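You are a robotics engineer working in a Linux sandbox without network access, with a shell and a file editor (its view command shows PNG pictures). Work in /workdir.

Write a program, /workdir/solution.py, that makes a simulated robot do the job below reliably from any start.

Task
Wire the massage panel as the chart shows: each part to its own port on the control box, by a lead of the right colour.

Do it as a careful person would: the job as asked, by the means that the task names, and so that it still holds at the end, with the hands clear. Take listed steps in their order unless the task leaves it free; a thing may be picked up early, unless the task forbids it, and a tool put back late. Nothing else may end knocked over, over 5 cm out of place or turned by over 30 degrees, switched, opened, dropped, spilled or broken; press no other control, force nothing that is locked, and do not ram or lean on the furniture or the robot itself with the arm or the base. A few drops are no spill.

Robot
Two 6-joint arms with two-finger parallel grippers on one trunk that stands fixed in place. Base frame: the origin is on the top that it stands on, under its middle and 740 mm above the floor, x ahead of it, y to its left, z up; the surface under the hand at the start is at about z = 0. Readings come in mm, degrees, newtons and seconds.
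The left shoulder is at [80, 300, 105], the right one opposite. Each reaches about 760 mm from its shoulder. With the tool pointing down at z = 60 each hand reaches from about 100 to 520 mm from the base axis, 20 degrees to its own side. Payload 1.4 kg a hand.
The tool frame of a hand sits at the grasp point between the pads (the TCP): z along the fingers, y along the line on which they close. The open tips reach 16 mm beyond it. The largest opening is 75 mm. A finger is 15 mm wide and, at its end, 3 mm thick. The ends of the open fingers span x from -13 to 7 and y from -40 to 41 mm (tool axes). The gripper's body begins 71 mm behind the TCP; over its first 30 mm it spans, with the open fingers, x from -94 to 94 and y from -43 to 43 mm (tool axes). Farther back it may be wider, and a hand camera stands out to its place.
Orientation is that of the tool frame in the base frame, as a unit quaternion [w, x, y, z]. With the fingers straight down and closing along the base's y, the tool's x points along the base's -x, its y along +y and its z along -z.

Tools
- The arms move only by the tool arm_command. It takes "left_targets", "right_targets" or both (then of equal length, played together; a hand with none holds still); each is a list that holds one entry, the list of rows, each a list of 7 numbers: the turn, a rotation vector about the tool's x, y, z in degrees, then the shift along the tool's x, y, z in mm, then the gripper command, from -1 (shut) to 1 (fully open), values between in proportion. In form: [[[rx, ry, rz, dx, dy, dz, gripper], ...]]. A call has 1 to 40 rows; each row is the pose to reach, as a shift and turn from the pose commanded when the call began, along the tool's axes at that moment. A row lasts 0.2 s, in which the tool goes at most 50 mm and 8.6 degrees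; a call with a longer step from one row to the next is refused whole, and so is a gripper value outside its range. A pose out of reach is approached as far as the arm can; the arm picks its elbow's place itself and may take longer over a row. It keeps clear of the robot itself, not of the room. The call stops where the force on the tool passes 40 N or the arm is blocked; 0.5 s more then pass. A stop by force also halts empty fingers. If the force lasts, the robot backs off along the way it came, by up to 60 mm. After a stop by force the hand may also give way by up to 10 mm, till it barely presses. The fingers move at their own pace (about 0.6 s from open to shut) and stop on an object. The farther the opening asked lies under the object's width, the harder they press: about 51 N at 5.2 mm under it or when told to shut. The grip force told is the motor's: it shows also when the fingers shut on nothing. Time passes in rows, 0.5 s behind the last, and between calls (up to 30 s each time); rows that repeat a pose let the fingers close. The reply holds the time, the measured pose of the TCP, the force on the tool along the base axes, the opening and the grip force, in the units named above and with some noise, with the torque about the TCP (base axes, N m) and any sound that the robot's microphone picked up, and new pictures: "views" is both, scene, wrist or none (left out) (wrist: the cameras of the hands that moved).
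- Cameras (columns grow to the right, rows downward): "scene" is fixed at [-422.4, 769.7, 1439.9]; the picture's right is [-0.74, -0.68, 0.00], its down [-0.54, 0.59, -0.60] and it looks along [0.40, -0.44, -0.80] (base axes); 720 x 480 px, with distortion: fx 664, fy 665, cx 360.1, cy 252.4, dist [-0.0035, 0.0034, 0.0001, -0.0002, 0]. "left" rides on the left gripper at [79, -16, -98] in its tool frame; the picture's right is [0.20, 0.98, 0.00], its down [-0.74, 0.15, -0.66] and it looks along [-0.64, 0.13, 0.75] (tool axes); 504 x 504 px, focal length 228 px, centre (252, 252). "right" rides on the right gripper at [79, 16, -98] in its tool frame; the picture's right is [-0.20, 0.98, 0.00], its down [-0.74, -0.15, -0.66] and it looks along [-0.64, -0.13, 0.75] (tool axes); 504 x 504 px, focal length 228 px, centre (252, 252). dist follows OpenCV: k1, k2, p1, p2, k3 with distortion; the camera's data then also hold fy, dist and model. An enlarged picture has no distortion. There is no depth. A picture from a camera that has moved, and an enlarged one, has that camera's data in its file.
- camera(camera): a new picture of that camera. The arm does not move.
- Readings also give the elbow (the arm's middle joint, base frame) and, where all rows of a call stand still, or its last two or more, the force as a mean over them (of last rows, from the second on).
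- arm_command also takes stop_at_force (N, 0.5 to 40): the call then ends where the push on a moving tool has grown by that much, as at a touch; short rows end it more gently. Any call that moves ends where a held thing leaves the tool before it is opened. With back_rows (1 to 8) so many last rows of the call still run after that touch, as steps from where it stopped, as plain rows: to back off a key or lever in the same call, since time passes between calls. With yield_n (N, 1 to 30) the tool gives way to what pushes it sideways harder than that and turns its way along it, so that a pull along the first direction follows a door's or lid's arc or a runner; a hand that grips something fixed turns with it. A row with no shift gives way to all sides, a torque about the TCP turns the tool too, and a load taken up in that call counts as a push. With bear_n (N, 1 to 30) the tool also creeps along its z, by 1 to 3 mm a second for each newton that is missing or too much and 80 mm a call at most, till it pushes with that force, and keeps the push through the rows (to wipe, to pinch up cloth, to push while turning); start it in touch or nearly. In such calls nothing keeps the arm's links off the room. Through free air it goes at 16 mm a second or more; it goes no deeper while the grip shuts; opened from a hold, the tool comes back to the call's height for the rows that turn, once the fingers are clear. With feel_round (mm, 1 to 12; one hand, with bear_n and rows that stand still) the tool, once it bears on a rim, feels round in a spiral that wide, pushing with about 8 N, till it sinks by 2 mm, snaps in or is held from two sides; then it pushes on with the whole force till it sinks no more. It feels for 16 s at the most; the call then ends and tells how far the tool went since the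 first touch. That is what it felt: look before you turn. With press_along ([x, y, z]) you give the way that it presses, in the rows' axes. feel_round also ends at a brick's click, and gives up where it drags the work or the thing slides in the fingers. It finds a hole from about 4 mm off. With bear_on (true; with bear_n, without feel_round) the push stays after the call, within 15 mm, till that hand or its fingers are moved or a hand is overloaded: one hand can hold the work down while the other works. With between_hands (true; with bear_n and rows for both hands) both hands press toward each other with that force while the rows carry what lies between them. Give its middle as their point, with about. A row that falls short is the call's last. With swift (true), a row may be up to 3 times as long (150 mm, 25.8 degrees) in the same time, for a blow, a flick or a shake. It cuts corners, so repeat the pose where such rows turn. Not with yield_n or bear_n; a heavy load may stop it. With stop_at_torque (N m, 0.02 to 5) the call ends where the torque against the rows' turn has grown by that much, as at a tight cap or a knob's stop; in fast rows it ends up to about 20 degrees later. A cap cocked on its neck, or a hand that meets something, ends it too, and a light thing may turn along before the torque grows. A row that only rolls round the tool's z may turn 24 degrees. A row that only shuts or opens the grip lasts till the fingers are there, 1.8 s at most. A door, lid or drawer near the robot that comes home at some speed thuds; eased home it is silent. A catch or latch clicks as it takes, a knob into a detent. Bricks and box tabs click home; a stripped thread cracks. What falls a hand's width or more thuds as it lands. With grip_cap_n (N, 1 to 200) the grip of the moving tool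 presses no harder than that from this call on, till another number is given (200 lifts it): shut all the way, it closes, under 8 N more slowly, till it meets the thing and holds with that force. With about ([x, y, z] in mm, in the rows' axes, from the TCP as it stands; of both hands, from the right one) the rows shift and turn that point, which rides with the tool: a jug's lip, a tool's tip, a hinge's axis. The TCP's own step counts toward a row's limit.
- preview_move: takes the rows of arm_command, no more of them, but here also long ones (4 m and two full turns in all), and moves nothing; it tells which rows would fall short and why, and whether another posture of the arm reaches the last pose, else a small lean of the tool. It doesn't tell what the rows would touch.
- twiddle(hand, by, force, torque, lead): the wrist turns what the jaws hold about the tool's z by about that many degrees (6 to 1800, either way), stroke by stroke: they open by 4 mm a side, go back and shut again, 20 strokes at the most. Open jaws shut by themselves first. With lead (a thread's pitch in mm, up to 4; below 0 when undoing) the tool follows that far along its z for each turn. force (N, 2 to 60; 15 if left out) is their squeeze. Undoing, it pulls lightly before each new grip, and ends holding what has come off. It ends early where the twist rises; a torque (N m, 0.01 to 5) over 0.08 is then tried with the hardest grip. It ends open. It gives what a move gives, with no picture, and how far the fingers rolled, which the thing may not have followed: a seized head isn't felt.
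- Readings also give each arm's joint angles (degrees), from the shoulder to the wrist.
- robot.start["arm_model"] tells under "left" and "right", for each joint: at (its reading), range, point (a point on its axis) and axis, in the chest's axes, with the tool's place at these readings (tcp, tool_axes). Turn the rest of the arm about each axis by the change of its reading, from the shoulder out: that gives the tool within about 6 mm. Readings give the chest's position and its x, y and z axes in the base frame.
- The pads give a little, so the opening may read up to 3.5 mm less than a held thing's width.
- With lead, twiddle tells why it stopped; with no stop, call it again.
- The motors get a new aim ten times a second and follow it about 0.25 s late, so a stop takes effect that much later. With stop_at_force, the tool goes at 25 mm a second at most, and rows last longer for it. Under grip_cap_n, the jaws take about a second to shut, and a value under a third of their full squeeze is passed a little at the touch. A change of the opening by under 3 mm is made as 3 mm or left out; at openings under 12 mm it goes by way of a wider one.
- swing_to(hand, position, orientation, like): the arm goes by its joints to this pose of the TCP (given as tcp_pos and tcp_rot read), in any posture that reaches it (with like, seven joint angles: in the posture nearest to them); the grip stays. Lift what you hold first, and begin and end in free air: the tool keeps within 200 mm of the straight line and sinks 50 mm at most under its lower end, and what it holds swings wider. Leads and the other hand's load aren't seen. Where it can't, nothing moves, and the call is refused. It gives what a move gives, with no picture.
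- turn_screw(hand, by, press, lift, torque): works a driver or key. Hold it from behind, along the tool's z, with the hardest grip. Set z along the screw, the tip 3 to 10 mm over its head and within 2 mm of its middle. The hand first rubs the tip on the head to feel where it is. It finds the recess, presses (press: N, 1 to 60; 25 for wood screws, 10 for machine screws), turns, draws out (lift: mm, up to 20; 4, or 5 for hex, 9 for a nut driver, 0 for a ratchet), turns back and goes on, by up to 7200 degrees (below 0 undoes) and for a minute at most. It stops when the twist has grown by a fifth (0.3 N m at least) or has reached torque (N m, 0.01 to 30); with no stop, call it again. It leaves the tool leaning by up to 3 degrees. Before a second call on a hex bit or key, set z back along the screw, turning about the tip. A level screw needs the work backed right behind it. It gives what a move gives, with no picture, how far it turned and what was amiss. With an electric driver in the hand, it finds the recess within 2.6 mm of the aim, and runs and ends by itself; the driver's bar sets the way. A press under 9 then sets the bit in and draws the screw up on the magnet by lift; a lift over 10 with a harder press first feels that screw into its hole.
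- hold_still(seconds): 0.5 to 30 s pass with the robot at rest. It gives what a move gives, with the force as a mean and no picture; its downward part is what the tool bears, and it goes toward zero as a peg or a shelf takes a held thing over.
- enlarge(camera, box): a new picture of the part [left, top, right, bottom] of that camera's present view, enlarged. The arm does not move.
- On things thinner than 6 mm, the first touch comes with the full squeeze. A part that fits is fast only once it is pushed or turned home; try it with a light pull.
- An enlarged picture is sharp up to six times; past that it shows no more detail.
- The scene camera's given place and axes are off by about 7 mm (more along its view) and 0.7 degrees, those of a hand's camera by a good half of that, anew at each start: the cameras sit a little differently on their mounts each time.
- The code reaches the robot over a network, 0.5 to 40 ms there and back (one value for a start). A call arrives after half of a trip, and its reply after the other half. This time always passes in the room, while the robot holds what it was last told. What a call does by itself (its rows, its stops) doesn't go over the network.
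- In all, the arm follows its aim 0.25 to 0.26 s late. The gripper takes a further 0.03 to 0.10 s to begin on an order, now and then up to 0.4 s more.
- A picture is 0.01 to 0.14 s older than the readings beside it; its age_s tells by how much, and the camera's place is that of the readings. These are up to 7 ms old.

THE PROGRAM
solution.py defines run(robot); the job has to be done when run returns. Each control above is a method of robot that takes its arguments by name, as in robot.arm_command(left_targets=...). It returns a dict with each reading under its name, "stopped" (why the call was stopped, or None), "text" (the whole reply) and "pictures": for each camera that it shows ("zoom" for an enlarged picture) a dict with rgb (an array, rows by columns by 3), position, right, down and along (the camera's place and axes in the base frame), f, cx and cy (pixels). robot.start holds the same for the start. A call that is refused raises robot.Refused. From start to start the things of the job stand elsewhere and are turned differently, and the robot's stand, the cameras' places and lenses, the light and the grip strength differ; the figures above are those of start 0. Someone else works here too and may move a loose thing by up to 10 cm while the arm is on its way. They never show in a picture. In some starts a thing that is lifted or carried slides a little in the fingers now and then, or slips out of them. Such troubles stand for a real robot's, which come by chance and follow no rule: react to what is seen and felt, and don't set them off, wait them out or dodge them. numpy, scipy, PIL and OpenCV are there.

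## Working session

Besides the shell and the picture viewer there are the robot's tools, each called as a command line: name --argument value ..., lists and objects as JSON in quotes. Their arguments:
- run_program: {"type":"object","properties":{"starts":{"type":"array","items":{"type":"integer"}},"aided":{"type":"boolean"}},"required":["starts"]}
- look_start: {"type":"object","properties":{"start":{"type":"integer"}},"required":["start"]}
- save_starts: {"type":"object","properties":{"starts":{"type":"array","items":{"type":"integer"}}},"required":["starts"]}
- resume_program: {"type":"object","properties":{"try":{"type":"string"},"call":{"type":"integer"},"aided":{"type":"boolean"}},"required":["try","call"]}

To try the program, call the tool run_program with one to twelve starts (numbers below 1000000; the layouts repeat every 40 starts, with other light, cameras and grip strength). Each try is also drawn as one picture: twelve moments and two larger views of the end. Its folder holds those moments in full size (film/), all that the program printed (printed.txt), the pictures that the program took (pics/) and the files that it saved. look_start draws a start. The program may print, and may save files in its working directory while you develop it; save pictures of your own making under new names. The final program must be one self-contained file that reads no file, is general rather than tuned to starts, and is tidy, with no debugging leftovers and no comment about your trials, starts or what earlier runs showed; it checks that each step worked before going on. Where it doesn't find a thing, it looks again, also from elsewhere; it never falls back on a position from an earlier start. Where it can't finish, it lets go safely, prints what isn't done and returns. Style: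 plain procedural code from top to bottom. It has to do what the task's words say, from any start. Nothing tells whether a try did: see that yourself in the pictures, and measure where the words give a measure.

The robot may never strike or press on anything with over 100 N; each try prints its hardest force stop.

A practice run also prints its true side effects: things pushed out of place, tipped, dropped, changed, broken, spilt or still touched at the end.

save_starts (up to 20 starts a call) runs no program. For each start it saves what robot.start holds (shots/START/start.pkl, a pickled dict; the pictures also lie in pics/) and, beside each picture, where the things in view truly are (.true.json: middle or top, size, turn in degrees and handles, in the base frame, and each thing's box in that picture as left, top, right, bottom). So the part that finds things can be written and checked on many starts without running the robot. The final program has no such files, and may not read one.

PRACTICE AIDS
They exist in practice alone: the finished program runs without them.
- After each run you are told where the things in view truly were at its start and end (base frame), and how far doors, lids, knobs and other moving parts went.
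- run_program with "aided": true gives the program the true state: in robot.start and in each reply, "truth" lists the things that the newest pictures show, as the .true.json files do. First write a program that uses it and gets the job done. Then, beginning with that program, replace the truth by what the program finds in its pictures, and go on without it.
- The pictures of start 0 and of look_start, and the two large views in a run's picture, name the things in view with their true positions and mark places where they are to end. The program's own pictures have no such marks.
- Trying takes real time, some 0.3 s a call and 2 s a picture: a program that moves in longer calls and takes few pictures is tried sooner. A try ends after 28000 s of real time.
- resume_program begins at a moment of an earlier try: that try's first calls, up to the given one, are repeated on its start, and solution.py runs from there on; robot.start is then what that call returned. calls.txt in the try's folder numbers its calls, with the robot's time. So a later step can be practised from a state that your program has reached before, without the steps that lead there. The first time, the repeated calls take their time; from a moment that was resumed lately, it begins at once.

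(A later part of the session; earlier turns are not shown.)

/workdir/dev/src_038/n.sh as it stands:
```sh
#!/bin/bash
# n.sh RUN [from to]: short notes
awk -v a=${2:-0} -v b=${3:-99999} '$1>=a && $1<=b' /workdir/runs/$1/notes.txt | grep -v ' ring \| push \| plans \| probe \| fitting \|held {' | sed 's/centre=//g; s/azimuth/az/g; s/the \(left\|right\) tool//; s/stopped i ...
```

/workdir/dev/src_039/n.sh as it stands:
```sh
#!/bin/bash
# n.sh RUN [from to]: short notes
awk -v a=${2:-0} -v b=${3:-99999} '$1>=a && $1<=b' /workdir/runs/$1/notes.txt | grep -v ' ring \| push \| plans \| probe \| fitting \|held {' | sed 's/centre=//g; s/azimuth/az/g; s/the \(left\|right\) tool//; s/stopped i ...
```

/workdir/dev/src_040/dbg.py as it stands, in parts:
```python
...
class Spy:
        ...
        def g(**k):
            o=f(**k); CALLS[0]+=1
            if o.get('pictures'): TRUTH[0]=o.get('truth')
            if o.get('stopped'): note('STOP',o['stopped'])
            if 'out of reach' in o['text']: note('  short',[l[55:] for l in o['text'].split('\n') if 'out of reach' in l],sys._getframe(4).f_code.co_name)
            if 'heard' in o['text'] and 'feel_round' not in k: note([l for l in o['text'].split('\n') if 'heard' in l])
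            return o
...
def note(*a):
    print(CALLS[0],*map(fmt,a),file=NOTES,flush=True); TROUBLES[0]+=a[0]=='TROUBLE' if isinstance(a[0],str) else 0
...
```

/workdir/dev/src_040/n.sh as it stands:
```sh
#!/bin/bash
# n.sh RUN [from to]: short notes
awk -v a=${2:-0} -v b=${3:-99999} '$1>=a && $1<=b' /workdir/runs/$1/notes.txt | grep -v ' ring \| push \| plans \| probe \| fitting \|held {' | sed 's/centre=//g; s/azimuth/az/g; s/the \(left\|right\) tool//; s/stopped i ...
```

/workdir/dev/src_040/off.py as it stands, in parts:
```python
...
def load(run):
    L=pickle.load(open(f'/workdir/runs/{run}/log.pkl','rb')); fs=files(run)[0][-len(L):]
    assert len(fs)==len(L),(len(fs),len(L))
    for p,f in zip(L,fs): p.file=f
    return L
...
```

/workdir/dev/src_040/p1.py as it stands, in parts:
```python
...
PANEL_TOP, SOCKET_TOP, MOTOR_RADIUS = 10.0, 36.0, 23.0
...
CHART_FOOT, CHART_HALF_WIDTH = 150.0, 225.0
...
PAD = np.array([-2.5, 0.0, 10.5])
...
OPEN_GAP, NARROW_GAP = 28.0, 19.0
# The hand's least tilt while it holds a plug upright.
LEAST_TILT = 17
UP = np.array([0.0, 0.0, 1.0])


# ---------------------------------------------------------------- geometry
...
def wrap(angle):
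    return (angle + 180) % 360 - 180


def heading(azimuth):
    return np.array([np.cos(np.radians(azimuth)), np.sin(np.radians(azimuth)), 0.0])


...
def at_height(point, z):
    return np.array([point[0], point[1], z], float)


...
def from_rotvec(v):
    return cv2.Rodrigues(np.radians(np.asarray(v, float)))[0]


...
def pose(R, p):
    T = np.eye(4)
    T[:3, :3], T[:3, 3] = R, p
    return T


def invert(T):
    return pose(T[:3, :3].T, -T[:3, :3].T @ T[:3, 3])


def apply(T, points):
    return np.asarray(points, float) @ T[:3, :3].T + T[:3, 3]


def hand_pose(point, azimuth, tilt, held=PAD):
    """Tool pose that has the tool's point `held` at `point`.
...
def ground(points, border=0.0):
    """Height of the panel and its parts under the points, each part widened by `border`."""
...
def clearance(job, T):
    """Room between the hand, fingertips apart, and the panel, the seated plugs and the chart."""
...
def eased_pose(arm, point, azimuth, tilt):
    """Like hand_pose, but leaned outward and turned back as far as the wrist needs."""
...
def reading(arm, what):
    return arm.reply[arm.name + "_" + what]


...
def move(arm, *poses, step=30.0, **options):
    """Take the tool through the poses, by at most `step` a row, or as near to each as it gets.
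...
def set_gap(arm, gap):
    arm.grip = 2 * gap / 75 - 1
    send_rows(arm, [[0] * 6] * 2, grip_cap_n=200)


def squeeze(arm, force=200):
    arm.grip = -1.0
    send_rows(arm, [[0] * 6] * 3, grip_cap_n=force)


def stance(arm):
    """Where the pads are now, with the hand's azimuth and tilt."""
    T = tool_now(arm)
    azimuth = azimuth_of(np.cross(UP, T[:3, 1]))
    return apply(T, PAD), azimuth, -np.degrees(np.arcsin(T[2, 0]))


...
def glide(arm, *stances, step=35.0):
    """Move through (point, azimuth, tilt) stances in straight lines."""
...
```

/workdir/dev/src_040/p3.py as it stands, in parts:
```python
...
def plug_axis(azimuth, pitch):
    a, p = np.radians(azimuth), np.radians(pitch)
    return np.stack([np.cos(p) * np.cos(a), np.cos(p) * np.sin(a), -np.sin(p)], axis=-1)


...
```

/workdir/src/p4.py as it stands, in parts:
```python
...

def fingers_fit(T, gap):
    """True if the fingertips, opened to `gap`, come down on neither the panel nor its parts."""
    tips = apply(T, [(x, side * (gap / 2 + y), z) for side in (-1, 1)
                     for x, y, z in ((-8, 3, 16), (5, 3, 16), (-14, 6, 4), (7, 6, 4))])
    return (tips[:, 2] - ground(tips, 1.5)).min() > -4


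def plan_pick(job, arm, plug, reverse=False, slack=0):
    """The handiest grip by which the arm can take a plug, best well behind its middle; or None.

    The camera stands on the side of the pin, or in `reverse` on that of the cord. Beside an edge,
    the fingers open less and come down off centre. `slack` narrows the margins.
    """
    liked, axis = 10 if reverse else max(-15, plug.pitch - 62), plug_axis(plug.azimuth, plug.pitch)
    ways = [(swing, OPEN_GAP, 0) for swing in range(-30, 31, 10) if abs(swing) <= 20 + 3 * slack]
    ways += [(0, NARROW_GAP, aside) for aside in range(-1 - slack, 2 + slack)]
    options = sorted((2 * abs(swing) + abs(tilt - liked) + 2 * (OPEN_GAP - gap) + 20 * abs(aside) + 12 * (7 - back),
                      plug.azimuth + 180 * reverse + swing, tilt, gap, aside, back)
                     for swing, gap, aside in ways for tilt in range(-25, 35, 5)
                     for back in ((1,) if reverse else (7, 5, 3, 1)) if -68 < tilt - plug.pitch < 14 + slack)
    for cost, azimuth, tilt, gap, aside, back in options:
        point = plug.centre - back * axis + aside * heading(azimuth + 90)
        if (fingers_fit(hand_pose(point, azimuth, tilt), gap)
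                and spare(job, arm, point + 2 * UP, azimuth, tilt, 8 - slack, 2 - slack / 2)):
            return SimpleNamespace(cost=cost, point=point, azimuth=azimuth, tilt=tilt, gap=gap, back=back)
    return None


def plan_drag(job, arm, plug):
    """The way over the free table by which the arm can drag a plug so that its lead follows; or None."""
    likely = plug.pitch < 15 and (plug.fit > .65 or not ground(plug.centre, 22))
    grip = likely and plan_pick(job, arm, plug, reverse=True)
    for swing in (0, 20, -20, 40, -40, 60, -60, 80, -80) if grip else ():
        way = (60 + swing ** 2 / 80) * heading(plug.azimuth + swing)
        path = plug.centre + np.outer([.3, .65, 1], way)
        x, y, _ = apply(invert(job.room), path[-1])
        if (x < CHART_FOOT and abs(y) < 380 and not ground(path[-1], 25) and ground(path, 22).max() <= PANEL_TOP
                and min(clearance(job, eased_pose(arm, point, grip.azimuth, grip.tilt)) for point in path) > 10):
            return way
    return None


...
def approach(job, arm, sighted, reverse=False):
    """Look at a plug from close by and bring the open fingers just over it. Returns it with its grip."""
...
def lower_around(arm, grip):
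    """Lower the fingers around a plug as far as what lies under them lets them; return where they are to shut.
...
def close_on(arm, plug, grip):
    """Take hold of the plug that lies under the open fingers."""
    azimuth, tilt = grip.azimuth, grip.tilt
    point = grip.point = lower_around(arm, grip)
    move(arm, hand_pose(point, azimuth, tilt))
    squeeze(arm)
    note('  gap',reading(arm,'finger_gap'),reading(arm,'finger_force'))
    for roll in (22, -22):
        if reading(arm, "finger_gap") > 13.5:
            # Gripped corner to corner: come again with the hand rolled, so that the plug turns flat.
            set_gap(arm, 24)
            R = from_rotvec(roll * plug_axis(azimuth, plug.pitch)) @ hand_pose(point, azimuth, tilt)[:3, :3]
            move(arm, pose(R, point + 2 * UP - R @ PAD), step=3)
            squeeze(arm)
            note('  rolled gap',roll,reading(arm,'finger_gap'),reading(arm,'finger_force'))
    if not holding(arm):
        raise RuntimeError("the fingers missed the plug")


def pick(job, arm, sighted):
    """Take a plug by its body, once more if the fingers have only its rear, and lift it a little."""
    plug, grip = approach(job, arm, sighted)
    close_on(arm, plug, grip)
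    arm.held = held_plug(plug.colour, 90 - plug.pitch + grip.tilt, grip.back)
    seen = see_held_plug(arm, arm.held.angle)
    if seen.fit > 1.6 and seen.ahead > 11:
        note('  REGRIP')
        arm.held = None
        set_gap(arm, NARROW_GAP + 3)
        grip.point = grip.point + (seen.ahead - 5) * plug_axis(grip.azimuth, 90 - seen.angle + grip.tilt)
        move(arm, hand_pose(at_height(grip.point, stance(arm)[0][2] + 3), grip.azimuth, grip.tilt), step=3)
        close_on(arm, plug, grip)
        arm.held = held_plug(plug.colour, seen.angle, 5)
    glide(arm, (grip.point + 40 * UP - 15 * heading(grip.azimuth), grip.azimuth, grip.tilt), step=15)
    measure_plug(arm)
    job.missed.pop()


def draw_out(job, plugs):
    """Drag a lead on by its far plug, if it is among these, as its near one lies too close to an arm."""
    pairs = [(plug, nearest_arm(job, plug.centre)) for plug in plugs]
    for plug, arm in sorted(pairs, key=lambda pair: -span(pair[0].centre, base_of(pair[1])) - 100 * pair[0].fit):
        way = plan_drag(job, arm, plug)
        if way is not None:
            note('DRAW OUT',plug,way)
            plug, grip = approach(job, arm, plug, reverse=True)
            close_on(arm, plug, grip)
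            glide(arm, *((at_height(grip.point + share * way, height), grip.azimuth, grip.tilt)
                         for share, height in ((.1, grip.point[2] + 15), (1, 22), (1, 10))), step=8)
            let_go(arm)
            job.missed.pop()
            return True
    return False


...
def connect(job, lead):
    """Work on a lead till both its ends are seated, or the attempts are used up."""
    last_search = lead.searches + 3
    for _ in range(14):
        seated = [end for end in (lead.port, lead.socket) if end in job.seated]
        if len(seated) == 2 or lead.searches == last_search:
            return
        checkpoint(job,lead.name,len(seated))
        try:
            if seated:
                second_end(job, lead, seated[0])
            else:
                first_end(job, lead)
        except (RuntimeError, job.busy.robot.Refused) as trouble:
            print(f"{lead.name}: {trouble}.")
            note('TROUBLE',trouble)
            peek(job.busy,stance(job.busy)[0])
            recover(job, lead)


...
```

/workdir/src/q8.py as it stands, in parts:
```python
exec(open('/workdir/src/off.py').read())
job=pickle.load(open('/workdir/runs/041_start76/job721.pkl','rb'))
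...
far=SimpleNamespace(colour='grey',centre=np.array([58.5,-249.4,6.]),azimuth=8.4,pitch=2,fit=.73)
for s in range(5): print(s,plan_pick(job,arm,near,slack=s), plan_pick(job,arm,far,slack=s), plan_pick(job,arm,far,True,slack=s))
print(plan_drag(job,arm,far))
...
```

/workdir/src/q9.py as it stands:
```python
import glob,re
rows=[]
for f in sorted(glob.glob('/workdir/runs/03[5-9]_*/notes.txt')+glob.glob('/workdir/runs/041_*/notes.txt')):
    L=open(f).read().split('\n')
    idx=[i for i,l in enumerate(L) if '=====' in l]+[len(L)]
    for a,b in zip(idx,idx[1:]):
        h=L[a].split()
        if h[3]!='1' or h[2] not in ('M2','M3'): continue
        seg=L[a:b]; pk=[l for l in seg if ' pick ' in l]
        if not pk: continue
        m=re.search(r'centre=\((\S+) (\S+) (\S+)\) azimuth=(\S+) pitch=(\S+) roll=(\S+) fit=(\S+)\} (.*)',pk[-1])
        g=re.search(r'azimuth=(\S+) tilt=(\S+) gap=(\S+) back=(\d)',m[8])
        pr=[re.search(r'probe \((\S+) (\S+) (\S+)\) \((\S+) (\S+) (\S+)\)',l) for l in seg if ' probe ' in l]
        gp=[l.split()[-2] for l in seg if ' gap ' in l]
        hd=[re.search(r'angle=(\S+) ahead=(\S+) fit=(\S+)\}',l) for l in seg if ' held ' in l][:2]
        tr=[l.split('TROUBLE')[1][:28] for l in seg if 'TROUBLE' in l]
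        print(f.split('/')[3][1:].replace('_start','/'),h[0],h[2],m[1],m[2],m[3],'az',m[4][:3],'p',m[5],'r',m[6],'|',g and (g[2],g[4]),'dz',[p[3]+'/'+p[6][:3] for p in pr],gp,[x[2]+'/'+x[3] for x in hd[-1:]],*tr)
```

```bash
cd /workdir/src && sed -i 's/\[p\[3\]+.\/.+p\[6\]\[:3\] for p in pr\]/[p[3]+"\/"+p[6][:3] for p in pr if p]/' q9.py && python3 q9.py | grep M2 | tr -d "'" | cut -c1-190
```

```text
36/1 434 M2 -14.2 -199.7 6.6 az 238 p -0.78 r 45 | (-10, 7) dz [] [11.3] [8.6/2.0]
36/103 415 M2 -22.6 -200.3 6.1 az 248 p 2.5 r 0 | (-10, 7) dz [] [11.1] [5.0/2.2]
36/13 413 M2 8.4 -202.5 7.1 az 245 p -2.2 r 45 | (-10, 7) dz [] [11.2] [6.8/2.0]
36/14 412 M2 -3.2 -171.2 14.3 az 241 p -0.43 r 0 | (-15, 7) dz [] [11.1] [7.6/2.3]
36/16 415 M2 45.0 -200.9 8.2 az 258 p 2.2 r 45 | (0, 7) dz [] [11.2] [3.6/2.2]
36/17 396 M2 20.1 -201.5 7.9 az 251 p 1.15 r 45 | (0, 7) dz [] [15.7, 10.8] [6.6/2.4]
36/18 399 M2 19.4 -202.4 8.3 az 251 p 3.6 r 45 | (0, 7) dz [] [15.5, 11.1] [6.6/2.4]
36/2 422 M2 -11.1 -161.4 17.3 az 224 p -0.30 r 45 | (-5, 7) dz [] [14.4, 15.2, 10.9, 11.3] [4.6/2.3]
36/40 413 M2 7.8 -202.8 8.1 az 245 p 4.8 r 45 | (-10, 7) dz [] [15.9, 11.2] [8.4/1.6]
36/44 413 M2 3.1 -176.5 16.1 az 242 p 0.84 r 0 | (-15, 7) dz [] [11.3] [6.8/2.3]
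36/99 408 M2 -11.6 -144.2 16.1 az 202 p -0.64 r 0 | (-15, 7) dz [] [11.0] [5.6/2.1]
37/15 422 M2 -2.8 -201.9 7.1 az 245 p 5.1 r 45 | (-10, 7) dz [] [11.5] [5.0/2.3]
37/19 396 M2 -19.1 -199.7 5.5 az 243 p -0.39 r 0 | (-5, 7) dz [] [11.2] [5.0/2.1]
37/20 400 M2 -22.2 -199.9 6.4 az 236 p -1.38 r 0 | (-10, 7) dz [] [11.0] [7.8/2.0]
37/24 622 M2 16.2 -148.2 15.3 az 241 p -0.20 r 0 | (-5, 7) dz [] [11.2] [8.4/2.4]
37/25 418 M2 -25.2 -200.3 7.8 az 241 p -0.33 r 45 | (-10, 7) dz [] [11.0] [7.0/2.2]
37/26 420 M2 -1.1 -202.0 8.7 az 243 p 6.2 r 45 | (-15, 7) dz [] [11.2] [7.4/1.9]
37/27 400 M2 -38.6 -161.5 15.9 az 217 p 0.70 r 0 | (-15, 7) dz [] [10.8] [7.4/2.1]
37/3 405 M2 -4.6 -200.9 6.0 az 241 p 0.15 r 0 | (-10, 7) dz [] [10.9] [7.0/2.0]
37/5 413 M2 10.6 -172.2 14.6 az 240 p -3.2 r 0 | (-5, 7) dz [] [11.2] [7.8/2.2]
37/55 438 M2 13.1 -202.4 7.5 az 249 p 2.9 r 45 | (-5, 7) dz [] [15.4, 11.2] [5.4/2.1]
37/6 415 M2 3.6 -201.9 6.3 az 250 p 3.8 r 45 | (-10, 7) dz [] [15.2, 10.9] [7.4/1.8]
37/63 410 M2 -25.2 -201.3 6.0 az 245 p 1.05 r 0 | (-10, 7) dz [] [11.0] [5.4/2.1]
38/11 438 M2 -17.7 -200.5 8.3 az 238 p 5.3 r 45 | (-15, 7) dz [] [14.7, 10.8] [10.4/1.6]
38/12 418 M2 28.4 -202.3 8.0 az 254 p 1.7 r 45 | (0, 7) dz [] [15.6, 11.2] [5.0/2.2]
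38/21 420 M2 -1.8 -178.2 15.1 az 237 p -0.87 r 0 | (-15, 7) dz [] [11.1] [7.0/2.4]
38/22 411 M2 -3.8 -177.2 15.1 az 237 p -2.5 r 0 | (-10, 7) dz [] [10.8] [7.4/2.3]
38/28 413 M2 -16.4 -200.8 6.3 az 240 p 2.5 r 0 | (-10, 7) dz [] [11.2] [8.2/1.9]
38/42 417 M2 17.4 -201.8 8.1 az 252 p 2.4 r 45 | (0, 7) dz [] [15.7, 11.3] [5.6/2.3]
38/46 472 M2 -15.1 -200.6 6.2 az 242 p 0.37 r 0 | (-10, 7) dz [] [15.6, 11.0] [8.2/1.8]
38/64 415 M2 -4.6 -200.2 6.3 az 241 p 1.18 r 0 | (-10, 7) dz [] [15.2, 10.8] [10.2/1.7]
38/67 415 M2 8.4 -169.0 14.6 az 241 p -0.64 r 0 | (-10, 7) dz [] [11.1] [7.2/2.3]
38/7 470 M2 -17.3 -199.6 7.4 az 238 p -0.45 r 45 | (-10, 7) dz [] [15.9, 11.1] [9.2/1.8]
38/8 416 M2 5.1 -175.2 15.1 az 243 p -2.2 r 0 | (-10, 7) dz [] [11.2] [8.4/2.3]
39/10 418 M2 -11.8 -202.3 6.7 az 241 p 4.4 r 0 | (-10, 7) dz [] [11.2] [7.2/2.1]
39/104 418 M2 3.0 -201.7 7.3 az 243 p 1.41 r 45 | (-10, 7) dz [] [16.0, 11.3] [5.6/1.9]
39/109 422 M2 4.4 -178.8 14.7 az 239 p -0.72 r 0 | (-10, 7) dz [] [10.9] [7.8/2.3]
39/13 482 M2 3.6 -170.8 15.4 az 238 p -4.8 r 0 | (-10, 7) dz [] [11.2] [7.0/2.2]
39/14 407 M2 40.2 -202.0 8.0 az 258 p -0.87 r 45 | (0, 7) dz [] [15.9, 11.1] [5.8/2.2]
39/16 467 M2 -8.6 -169.1 14.7 az 240 p -0.71 r 0 | (-15, 7) dz [] [11.2] [7.6/2.2]
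39/29 431 M2 -10.9 -173.7 14.5 az 243 p -0.05 r 0 | (-15, 7) dz [] [11.0] [5.6/2.3]
39/45 409 M2 31.5 -202.0 8.0 az 254 p 0.20 r 45 | (0, 7) dz [] [15.4, 10.9] [6.8/2.4]
39/47 421 M2 -6.2 -200.2 6.9 az 244 p -0.02 r 45 | (-10, 7) dz [] [11.2] [6.4/2.3]
39/48 423 M2 -15.2 -201.6 6.4 az 240 p 1.6 r 0 | (-10, 7) dz [] [11.2] [5.2/2.2]
39/86 410 M2 -22.8 -201.3 6.5 az 240 p 4.1 r 0 | (-10, 7) dz [] [11.2] [8.6/2.0]
39/9 402 M2 16.1 -201.8 8.1 az 251 p 5.1 r 45 | (-10, 7) dz [] [15.5, 11.1] [5.8/1.9]
41/110 409 M2 -2.3 -201.4 8.1 az 244 p 0.20 r 45 | (-15, 7) dz [] [15.1, 0.00] []  the fingers missed the plug
41/110 431 M2 6.2 -204.2 7.7 az 254 p -2.0 r 45 | (-10, 7) dz [] [14.8, 10.9] [9.0/1.8]
41/114 419 M2 19.9 -163.1 16.8 az 221 p -0.69 r 0 | (10, 7) dz [] [10.9] [7.2/2.3]
41/30 418 M2 -3.1 -200.9 7.9 az 243 p 0.02 r 45 | (-10, 7) dz [] [15.2, 10.8] [7.0/1.8]
41/33 412 M2 -26.9 -199.8 8.8 az 239 p 6.0 r 45 | (20, 7) dz [] [10.8, 10.8] [6.0/1.8]  stopped in row 7 (right han
41/33 515 M2 95.9 -82.5 24.7 az 198 p 38.4 r 0 | (30, 7) dz [] [10.8] [13.0/2.2]  the plug sits badly in the 
41/34 420 M2 2.8 -203.1 7.6 az 245 p 0.06 r 45 | (-10, 7) dz [] [15.5, 11.1] [6.0/1.7]
41/36 434 M2 0.0 -200.6 8.2 az 244 p -3.2 r 45 | (-10, 7) dz [] [14.7, 0.00] []  the fingers missed the plug
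41/36 459 M2 11.2 -204.6 8.1 az 261 p 3.9 r 45 | (-15, 7) dz [] [11.3] [5.0/2.1]
41/37 414 M2 -3.9 -200.5 8.0 az 243 p -1.7 r 45 | (-10, 7) dz [] [11.3] [5.8/2.2]
41/38 415 M2 4.4 -175.5 14.8 az 244 p -1.8 r 0 | (-15, 7) dz [] [10.9] [7.6/2.3]
41/39 420 M2 46.3 -200.6 11.0 az 256 p 24.7 r 45 | (-5, 7) dz [] [11.2] [7.2/2.0]
41/70 400 M2 -2.8 -201.2 7.8 az 243 p 2.2 r 45 | (-10, 7) dz [] [15.0, 11.2] [4.8/2.0]
41/74 417 M2 -0.7 -202.1 7.2 az 243 p -0.06 r 45 | (-10, 7) dz [] [11.4] [8.0/2.2]
41/76 431 M2 -34.4 -167.8 14.8 az 220 p -1.18 r 0 | (-15, 7) dz [] [10.9] [7.6/2.3]
```

```bash
cd /workdir/src && for r in 041_start110:409 041_start36:434 041_start34:420 041_start33:412; do awk -v a=${r#*:} '$1>=a && $1<=a+28' ../runs/${r%:*}/notes.txt | grep -v ' look\| free' | cut -c1-220; done; ls ../runs/041_start110/*.pkl | head -30
```

```text
409 ===== M2 1 t 591.9
415 pick {centre=(-2.3 -201.4 8.1) azimuth=244.7 pitch=0.20 roll=45 fit=0.87} {cost=20.0 point=(0.7 -195.1 8.1) azimuth=254.7 tilt=-15 gap=28.0 back=7}
419   probe (0.1 -3.2 1.5) [0.00 0.70 7.8]
421   gap 15.1 59.3
424   rolled gap 22 0.00 43.9
424 TROUBLE the fingers missed the plug
431 panel (0.3 -0.1) -0.00 0.64
431 ===== M2 1 t 628.3
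435 pick {centre=(6.2 -204.2 7.7) azimuth=254.8 pitch=-2.0 roll=45 fit=0.88} {cost=5.0 point=(8.0 -197.4 7.4) azimuth=254.8 tilt=-10 gap=28.0 back=7}
434 ===== M2 1 t 623.5
441 pick {centre=(0.0 -200.6 8.2) azimuth=244.1 pitch=-3.2 roll=45 fit=0.82} {cost=23.0 point=(3.1 -194.3 7.8) azimuth=244.1 tilt=-10 gap=19.0 back=7}
446   probe (-0.7 -1.2 1.7) [1.40 1.6 7.0]
448   gap 14.7 53.9
451   rolled gap 22 0.00 41.7
451 TROUBLE the fingers missed the plug
459 panel (0.4 -0.1) 0.03 0.59
459 ===== M2 1 t 664.4
420 ===== M2 1 t 586.1
427 pick {centre=(2.8 -203.1 7.6) azimuth=245.3 pitch=0.06 roll=45 fit=0.85} {cost=5.0 point=(5.7 -196.8 7.6) azimuth=245.3 tilt=-10 gap=28.0 back=7}
431   probe (-1.8 -1.9 1.4) [0.60 1.10 6.6]
433   gap 15.5 58.0
436   rolled gap 22 11.1 58.1
437   held {angle=76.0 ahead=6.0 fit=2.0} tilt 86.9 [81]
439   held {angle=76.0 ahead=6.0 fit=1.7} tilt 85.1 [79]
441   held {angle=77.0 ahead=6.2 fit=1.9} tilt 86.7 [80]
441  fitting False
444   held {angle=76.0 ahead=5.8 fit=1.8} tilt 58.5 [53]
446   held {angle=76.0 ahead=5.8 fit=1.8} tilt 58.5 [53]
448   held {angle=75.0 ahead=5.8 fit=1.8} tilt 57.1 [53]
412 ===== M2 1 t 572.8
419  side {centre=(-28.0 -201.8 8.2) azimuth=242.5 pitch=18.0 roll=0 fit=0.82} {centre=(-27.8 -201.2 8.2) azimuth=239.7 pitch=8.4 roll=45 fit=0.73}
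422 pick {centre=(-26.9 -199.8 8.8) azimuth=239.0 pitch=6.0 roll=45 fit=0.79} {cost=35.0 point=(-23.3 -193.8 9.6) azimuth=239.0 tilt=20 gap=28.0 back=7}
425   probe (-1.4 0.8 0.5) [1.6 -1.5 8.9]
427   gap 10.8 60.1
428   held {angle=111.0 ahead=15.0 fit=2.0} tilt 91.1 [82]
428   REGRIP
431   probe (-0.8 0.9 -0.8) [0.40 -0.50 -0.10]
433   gap 10.8 59.7
435   held {angle=106.0 ahead=6.0 fit=1.8} tilt 85.6 [81]
437   held {angle=44.0 ahead=17.0 fit=1.7} tilt 23.8 [81]
439   held {angle=70.0 ahead=17.8 fit=1.6} tilt 49.8 [81]
439  fitting False
../runs/041_start110/job152.pkl
../runs/041_start110/job199.pkl
../runs/041_start110/job251.pkl
../runs/041_start110/job298.pkl
../runs/041_start110/job360.pkl
../runs/041_start110/job409.pkl
../runs/041_start110/job431.pkl
../runs/041_start110/job46.pkl
../runs/041_start110/job492.pkl
../runs/041_start110/job542.pkl
../runs/041_start110/job597.pkl
../runs/041_start110/job647.pkl
../runs/041_start110/job702.pkl
../runs/041_start110/job750.pkl
../runs/041_start110/job97.pkl
../runs/041_start110/log.pkl
```

```bash
cd /workdir/src && python3 w.py 4 420 041_start33:422-447 041_start34:427-441; ./n.sh 041_start33 439 520
```

```text
448    rim (-1.8 1.0 0.0) 0.97
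456    rim (-0.8 -2.0 0.0) 0.82
473    rim (-2.2 0.8 0.0) 0.97
483    rim (-0.2 -2.8 0.0) 0.70
502    rim (-1.8 1.5 0.0) 0.96
507 STOP  7 (right hand): the held thing left the tool; the commanded pose is now the measured one
507 TROUBLE  7 (right hand): the held thing left the tool; the commanded pose is now the measured one
515 panel (-0.5 -0.5) -0.01 0.63
515 ===== M2 1 t 690.4
519  look right (78.4 -106.5 15.0) [{(93.8 -83.5 25.8) az=198.7 pitch=42.5 roll=0 fit=0.72}]
```

View /workdir/pics/m.png

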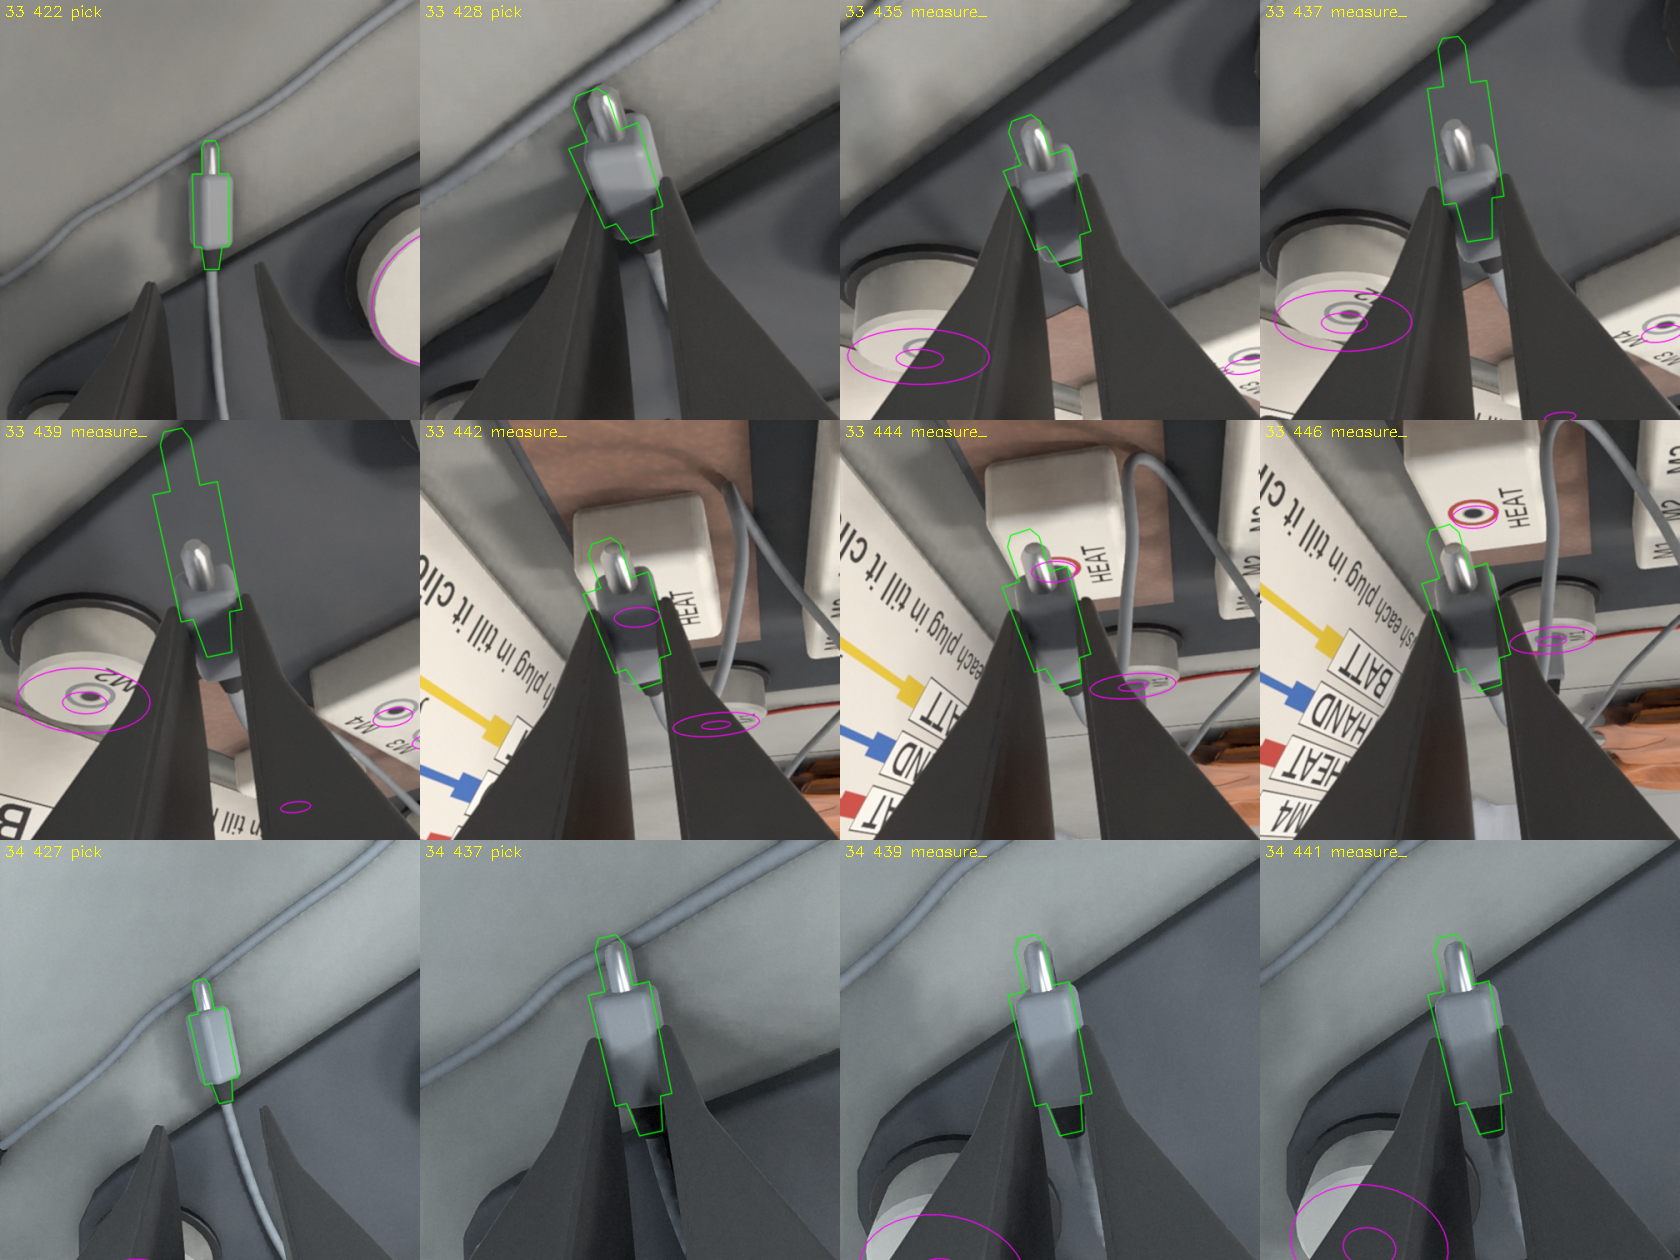

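```bash
cd /workdir/src && mkdir -p ../dev/src_041 && cp p?.py dbg.py ../dev/src_041/ && python3 - <<'E'
s=open('p4.py').read()
def rep(a,b):
    global s
    assert s.count(a)==1,a
    s=s.replace(a,b)
rep('''def fingers_fit(T, gap):
    """True if the fingertips, opened to `gap`, come down on neither the panel nor its parts."""
    tips = apply(T, [(x, side * (gap / 2 + y), z) for side in (-1, 1)
                     for x, y, z in ((-8, 3, 16), (5, 3, 16), (-14, 6, 4), (7, 6, 4))])
    return (tips[:, 2] - ground(tips, 1.5)).min() > -4
''','''def floor_under(plug):
    return min(ground(plug.centre), plug.centre[2])


def finger_room(T, gap, floor):
    """How far the fingertips, opened to `gap`, stay above those parts of the panel that are higher than `floor`."""
    tips = apply(T, [(x, side * (gap / 2 + y), z) for side in (-1, 1)
                     for x, y, z in ((-8, 3, 16), (5, 3, 16), (-11, 4, 10), (-14, 6, 4), (7, 6, 4))])
    under = ground(tips, 1.5)
    return (tips[:, 2] - under)[under > floor].min(initial=20)
''')
rep('''    the fingers open less and come down off centre. `slack` narrows the margins.
    """
    liked, axis = 10 if reverse else max(-15, plug.pitch - 62), plug_axis(plug.azimuth, plug.pitch)
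    ways = [(swing, OPEN_GAP, 0) for swing in range(-30, 31, 10) if abs(swing) <= 20 + 3 * slack]
    ways += [(0, NARROW_GAP, aside) for aside in range(-1 - slack, 2 + slack)]
    options = sorted((2 * abs(swing) + abs(tilt - liked) + 2 * (OPEN_GAP - gap) + 20 * abs(aside) + 12 * (7 - back),
                      plug.azimuth + 180 * reverse + swing, tilt, gap, aside, back)
                     for swing, gap, aside in ways for tilt in range(-25, 35, 5)
                     for back in ((1,) if reverse else (7, 5, 3, 1)) if -68 < tilt - plug.pitch < 14 + slack)
    for cost, azimuth, tilt, gap, aside, back in options:
        point = plug.centre - back * axis + aside * heading(azimuth + 90)
        if (fingers_fit(hand_pose(point, azimuth, tilt), gap)
''','''    the fingers open less, come down off centre, or at worst brush it. `slack` narrows the margins.
    """
    liked, floor = 10 if reverse else max(-15, plug.pitch - 62), floor_under(plug)
    centre, axis = plug.centre, plug_axis(plug.azimuth, plug.pitch)
    if plug.pitch < 10 and centre[2] < floor + 10:
        centre, axis = at_height(centre, floor + 6.2), heading(plug.azimuth)
    ways = [(swing, OPEN_GAP, 0) for swing in range(-30, 31, 10) if abs(swing) <= 20 + 3 * slack]
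    ways += [(0, NARROW_GAP, aside) for aside in range(-1 - slack, 2 + slack)]
    options = sorted((2 * abs(swing) + abs(tilt - liked) + 2 * (OPEN_GAP - gap) + 20 * abs(aside) + 12 * (7 - back)
                      + 15 * brush, plug.azimuth + 180 * reverse + swing, tilt, gap, aside, back, brush)
                     for swing, gap, aside in ways for tilt in range(-25, 35, 5) for brush in (0, 4)
                     for back in ((1,) if reverse else (7, 5, 3, 1)) if -68 < tilt - plug.pitch < 14 + slack)
    for cost, azimuth, tilt, gap, aside, back, brush in options:
        point = centre - back * axis + aside * heading(azimuth + 90)
        if (finger_room(hand_pose(point, azimuth, tilt), gap, floor) > -brush
''')
rep('''    """The way over the free table by which the arm can drag a plug so that its lead follows; or None."""
    likely = plug.pitch < 15 and (plug.fit > .65 or not ground(plug.centre, 22))
    grip = likely and plan_pick(job, arm, plug, reverse=True)
    for swing in (0, 20, -20, 40, -40, 60, -60, 80, -80) if grip else ():
        way = (60 + swing ** 2 / 80) * heading(plug.azimuth + swing)
        path = plug.centre + np.outer([.3, .65, 1], way)
        x, y, _ = apply(invert(job.room), path[-1])
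        if (x < CHART_FOOT and abs(y) < 380 and not ground(path[-1], 25) and ground(path, 22).max() <= PANEL_TOP
                and min(clearance(job, eased_pose(arm, point, grip.azimuth, grip.tilt)) for point in path) > 10):
            return way
    return None
''','''    """The way over the free table, and the hand's tilt, to drag a plug so that its lead follows; or None.

    Near the chart, the hand leans away from it.
    """
    likely = plug.pitch < 15 and (plug.fit > .65 or not ground(plug.centre, 22))
    grip = likely and plan_pick(job, arm, plug, reverse=True)
    if not grip:
        return None
    for swing, (length, tilt) in product((0, 20, -20, 40, -40, 60, -60, 80, -80),
                                         ((60, grip.tilt), (60, 35), (45, 35))):
        way = (length + swing ** 2 / 80) * heading(plug.azimuth + swing)
        path = plug.centre + np.outer([.3, .65, 1], way)
        x, y, _ = apply(invert(job.room), path[-1])
        if (x < CHART_FOOT and abs(y) < 380 and not ground(path[-1], 25) and ground(path, 22).max() <= PANEL_TOP
                and min(clearance(job, eased_pose(arm, point, grip.azimuth, tilt)) for point in path) > 10):
            return way, tilt
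    return None
''')
rep('''        way = plan_drag(job, arm, plug)
        if way is not None:
            note('DRAW OUT',plug,way)
            plug, grip = approach(job, arm, plug, reverse=True)
            close_on(arm, plug, grip)
            glide(arm, *((at_height(grip.point + share * way, height), grip.azimuth, grip.tilt)
                         for share, height in ((.1, grip.point[2] + 15), (1, 22), (1, 10))), step=8)
''','''        drag = plan_drag(job, arm, plug)
        if drag:
            note('DRAW OUT',plug,drag)
            way, tilt = drag
            plug, grip = approach(job, arm, plug, reverse=True)
            close_on(arm, plug, grip)
            glide(arm, *((at_height(grip.point + share * way, height), grip.azimuth, tilt)
                         for share, height in ((.1, grip.point[2] + 15), (1, 22), (1, 11))), step=8)
''')
rep('''    """Take hold of the plug that lies under the open fingers."""
    azimuth, tilt = grip.azimuth, grip.tilt
    point = grip.point = lower_around(arm, grip)
    move(arm, hand_pose(point, azimuth, tilt))
    squeeze(arm)
    note('  gap',reading(arm,'finger_gap'),reading(arm,'finger_force'))
    for roll in (22, -22):
        if reading(arm, "finger_gap") > 13.5:
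            # Gripped corner to corner: come again with the hand rolled, so that the plug turns flat.
            set_gap(arm, 24)
            R = from_rotvec(roll * plug_axis(azimuth, plug.pitch)) @ hand_pose(point, azimuth, tilt)[:3, :3]
            move(arm, pose(R, point + 2 * UP - R @ PAD), step=3)
            squeeze(arm)
            note('  rolled gap',roll,reading(arm,'finger_gap'),reading(arm,'finger_force'))
''','''    """Take hold of the plug that lies under the open fingers.

    Gripped corner to corner, it is taken again with the hand rolled, so that it turns flat.
    """
    def rolled(angle):
        R = from_rotvec(angle * plug_axis(grip.azimuth, plug.pitch)) @ level[:3, :3]
        return pose(R, grip.point + 2 * UP - R @ PAD)

    grip.point = lower_around(arm, grip)
    level = hand_pose(grip.point, grip.azimuth, grip.tilt)
    move(arm, level)
    squeeze(arm)
    note('  gap',reading(arm,'finger_gap'),reading(arm,'finger_force'))
    for T in sorted((rolled(22), rolled(-22)), key=lambda T: -finger_room(T, 30, floor_under(plug))):
        if reading(arm, "finger_gap") > 13.5:
            set_gap(arm, 24)
            move(arm, T, step=3)
            squeeze(arm)
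            note('  rolled gap','%.1f'%T[2,1],reading(arm,'finger_gap'),reading(arm,'finger_force'),stance(arm)[0][2])
''')
rep("if seen.fit > 1.6 and seen.ahead > 11:","if seen.fit > 1.35 and seen.ahead > 11:")
rep('''    """Work on a lead till both its ends are seated, or the attempts are used up."""
    last_search = lead.searches + 3
    for _ in range(14):
        seated = [end for end in (lead.port, lead.socket) if end in job.seated]
        if len(seated) == 2 or lead.searches == last_search:
''','''    """Work on a lead till both its ends are seated, or the attempts or the time are used up."""
    last_search = lead.searches + 3
    for _ in range(24):
        seated = [end for end in (lead.port, lead.socket) if end in job.seated]
        if len(seated) == 2 or lead.searches == last_search or job.busy.reply["t"] > TIME_LIMIT:
''')
open('p4.py','w').write(s)
s=open('p1.py').read()
rep('''LEAST_TILT = 17
''','''LEAST_TILT = 17
# After so many seconds, no further attempt is begun.
TIME_LIMIT = 8000
''')
open('p1.py','w').write(s)
E
cat > q10.py <<'E'
exec(open('/workdir/src/off.py').read())
new=plan_pick; newd=plan_drag
G={}
for f in ('p1','p2','p3','p4'): exec(open(f'/workdir/dev/src_041/{f}.py').read(),G)
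import re,time
n=ch=0; tn=to=0
for f in sorted(glob.glob('/workdir/runs/039_*/notes.txt')+glob.glob('/workdir/runs/041_*/notes.txt')):
    job=None
    for l in open(f):
        if '=====' in l: job=pickle.load(open(os.path.dirname(f)+f'/job{l.split()[0]}.pkl','rb')); st=l.split()[2:4]
        m=re.search(r' pick \{centre=\((\S+) (\S+) (\S+)\) azimuth=(\S+) pitch=(\S+) roll=(\S+) fit=(\S+)\} \{cost=(\S+) point=\(.*?\) azimuth=(\S+)',l)
        if m:
            v=list(map(float,m.groups())); p=SimpleNamespace(centre=np.array(v[:3]),azimuth=v[3],pitch=v[4],fit=v[6],colour='grey')
            rev=abs(wrap(v[8]-v[3]))>100
            for arm in job.arms:
                o=G['plan_pick'](job,arm,p,rev)
                if o and abs(o.cost-v[7])<.3:
                    t=time.time(); g=new(job,arm,p,rev); tn+=time.time()-t; n+=1
                    k=lambda g:g and (round(wrap(g.azimuth-p.azimuth)),g.tilt,g.gap,g.back)
                    if k(o)!=k(g): ch+=1; print(f.split('/')[3][1:].replace('_start','/'),*st,v[:5],k(o),'->',k(g),g and round(g.cost))
                    break
print(n,ch,tn/n)
E
python3 q10.py; sed -i '/^grip=/,$d' q8.py; python3 q8.py | tail -1
```

```text
39/10 BATT 1 [-46.9, -196.8, 9.2, 268.5, 18.7] (0, 15, 28.0, 7) -> (0, 10, 28.0, 5) 49
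39/10 HAND 1 [11.8, 203.0, 6.0, 100.7, 1.32] (0, -10, 28.0, 7) -> (0, 5, 28.0, 7) 20
39/10 M2 1 [-11.8, -202.3, 6.7, 241.8, 4.4] (0, -10, 19.0, 7) -> (20, -10, 28.0, 7) 45
39/10 HEAT 1 [4.3, -224.5, 5.4, 257.0, -0.02] (0, -5, 28.0, 7) -> (0, -10, 28.0, 7) 5
39/104 BATT 1 [-37.8, -200.7, 7.0, 266.7, 5.8] (0, 0, 28.0, 7) -> (0, 15, 28.0, 7) 30
39/104 HAND 1 [-7.1, 196.0, 7.8, 95.9, 4.9] (0, -15, 28.0, 5) -> (0, -10, 28.0, 1) 77
39/104 M2 1 [3.0, -201.7, 7.3, 243.5, 1.41] (0, -10, 19.0, 7) -> (20, -10, 28.0, 7) 45
39/109 HAND 1 [-1.5, 204.6, 5.8, 111.5, 0.22] (0, -5, 28.0, 7) -> (0, -10, 19.0, 7) 23
39/109 HEAT 1 [-1.6, -228.4, 5.5, 253.5, -0.19] (0, -5, 28.0, 7) -> (0, -10, 28.0, 7) 5
39/13 HAND 1 [14.7, 203.1, 6.4, 103.2, 2.5] (0, -10, 28.0, 7) -> (0, -10, 19.0, 7) 23
39/13 M3 1 [-15.7, 206.0, 4.7, 115.3, -0.59] (0, -5, 28.0, 7) -> (0, -10, 19.0, 7) 23
39/14 BATT 0 [-145.3, 126.4, 5.4, 76.7, -2.3] (0, -5, 19.0, 7) -> (0, -10, 19.0, 7) 43
39/14 HAND 1 [-1.3, 203.2, 5.9, 103.7, 0.88] (0, -10, 28.0, 7) -> (0, -10, 19.0, 7) 23
39/14 M2 1 [40.2, -202.0, 8.0, 258.2, -0.87] (0, 0, 28.0, 7) -> (10, 5, 28.0, 7) 40
39/29 BATT 1 [-42.6, 241.9, 5.3, 46.8, 0.66] (0, -5, 28.0, 7) -> (0, -10, 28.0, 7) 5
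39/29 HAND 1 [5.0, 203.1, 6.0, 113.0, 2.5] (0, -10, 28.0, 7) -> (-20, -10, 28.0, 7) 45
39/45 M2 1 [31.5, -202.0, 8.0, 254.8, 0.2] (0, 0, 28.0, 7) -> (10, 5, 28.0, 7) 40
39/47 BATT 1 [-39.1, -197.3, 8.6, 266.0, 13.1] (0, 15, 28.0, 7) -> (0, 0, 28.0, 5) 39
39/47 HAND 1 [-6.5, 205.7, 6.6, 114.6, 2.4] (0, -10, 28.0, 7) -> (0, -10, 19.0, 7) 23
39/47 M2 1 [-6.2, -200.2, 6.9, 244.2, -0.02] (10, -10, 28.0, 7) -> (20, -10, 28.0, 5) 69
39/48 BATT 1 [-41.0, -162.0, 21.2, 316.3, 26.1] (0, 10, 28.0, 7) -> (0, 15, 28.0, 7) 30
39/48 M2 1 [-15.2, -201.6, 6.4, 240.6, 1.6] (0, -10, 19.0, 7) -> (20, -10, 28.0, 5) 69
39/86 HAND 1 [16.7, 202.9, 6.4, 114.0, 3.2] (0, 0, 28.0, 7) -> (-20, -10, 28.0, 7) 45
39/86 M2 1 [-22.8, -201.3, 6.5, 240.9, 4.1] (0, -10, 19.0, 7) -> (20, -10, 28.0, 5) 69
39/9 M2 1 [16.1, -201.8, 8.1, 251.0, 5.1] (10, -10, 28.0, 7) -> (20, -10, 28.0, 7) 45
39/9 M3 0 [-165.0, -221.9, 6.2, 180.5, -2.7] (-10, 10, 28.0, 7) -> (0, 10, 28.0, 5) 49
39/9 M3 1 [-63.4, 197.9, 8.7, 135.0, 1.5] (0, -15, 19.0, 3) -> (0, 0, 19.0, 1) 185
39/9 M4 1 [15.0, -228.7, 4.5, 241.7, 0.22] (0, 5, 28.0, 7) -> (0, -10, 28.0, 7) 5
41/110 BATT 1 [-44.4, -164.7, 20.8, 309.7, 25.3] (0, 10, 28.0, 7) -> (0, 15, 28.0, 5) 54
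41/110 HAND 1 [7.3, 205.5, 5.4, 101.1, 0.19] (0, -5, 28.0, 7) -> (0, -10, 28.0, 7) 5
41/110 M2 1 [-2.3, -201.4, 8.1, 244.7, 0.2] (10, -15, 28.0, 7) -> (20, -10, 28.0, 7) 45
41/110 M3 1 [-13.3, 204.7, 6.1, 120.5, -1.07] (0, -10, 28.0, 7) -> (0, -10, 19.0, 7) 23
41/114 HAND 1 [17.1, 204.8, 6.9, 112.1, 4.3] (0, 0, 28.0, 7) -> (-10, -5, 28.0, 7) 30
41/30 BATT 1 [-43.4, -161.9, 21.5, 314.3, 27.7] (0, 10, 28.0, 7) -> (0, 15, 28.0, 3) 78
41/30 M2 1 [-3.1, -200.9, 7.9, 243.6, 0.02] (0, -10, 19.0, 7) -> (20, -10, 28.0, 5) 69
41/33 BATT 1 [-27.4, -195.7, 7.9, 273.9, 5.7] (-10, -15, 28.0, 5) -> (0, 5, 28.0, 1) 92
41/34 HAND 1 [1.8, 203.4, 6.1, 102.2, 0.79] (0, -10, 28.0, 7) -> (0, 5, 28.0, 7) 20
41/34 M2 1 [2.8, -203.1, 7.6, 245.3, 0.06] (0, -10, 28.0, 7) -> (20, -10, 28.0, 7) 45
41/36 BATT 1 [-32.9, -200.7, 6.8, 267.1, 4.1] (0, 0, 28.0, 7) -> (0, 10, 28.0, 7) 25
41/36 HAND 1 [19.3, 205.2, 5.4, 90.1, 0.52] (0, -5, 28.0, 7) -> (0, -10, 28.0, 7) 5
41/36 M2 1 [0.0, -200.6, 8.2, 244.1, -3.2] (0, -10, 19.0, 7) -> (20, -10, 28.0, 5) 69
41/36 M2 1 [11.2, -204.6, 8.1, 261.1, 3.9] (0, -15, 28.0, 7) -> (0, -10, 28.0, 7) 5
41/37 BATT 1 [-42.1, -161.1, 21.1, 314.5, 25.6] (0, 10, 28.0, 7) -> (10, 10, 28.0, 7) 45
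41/37 HAND 1 [18.5, 202.7, 6.6, 111.2, 3.4] (0, 0, 28.0, 7) -> (-20, -10, 28.0, 7) 45
41/37 M2 1 [-3.9, -200.5, 8.0, 243.1, -1.7] (0, -10, 19.0, 7) -> (20, -10, 28.0, 5) 69
41/39 BATT 1 [-44.3, -166.2, 21.2, 311.5, 26.4] (0, 10, 28.0, 7) -> (0, 15, 28.0, 7) 30
41/70 BATT 1 [-44.6, -164.2, 21.3, 312.3, 27.2] (0, 10, 28.0, 7) -> (0, 15, 28.0, 5) 54
41/70 HAND 1 [-7.0, 204.3, 6.0, 118.8, 0.58] (0, -10, 28.0, 7) -> (0, -10, 19.0, 7) 43
41/70 M2 1 [-2.8, -201.2, 7.8, 243.3, 2.2] (0, -10, 19.0, 7) -> (20, 10, 28.0, 7) 65
41/74 M2 1 [-0.7, -202.1, 7.2, 243.6, -0.06] (0, -10, 19.0, 7) -> (20, -10, 28.0, 7) 45
353 50 0.004102532654240854
(array([59.36,  8.76,  0.  ]), 35)
```

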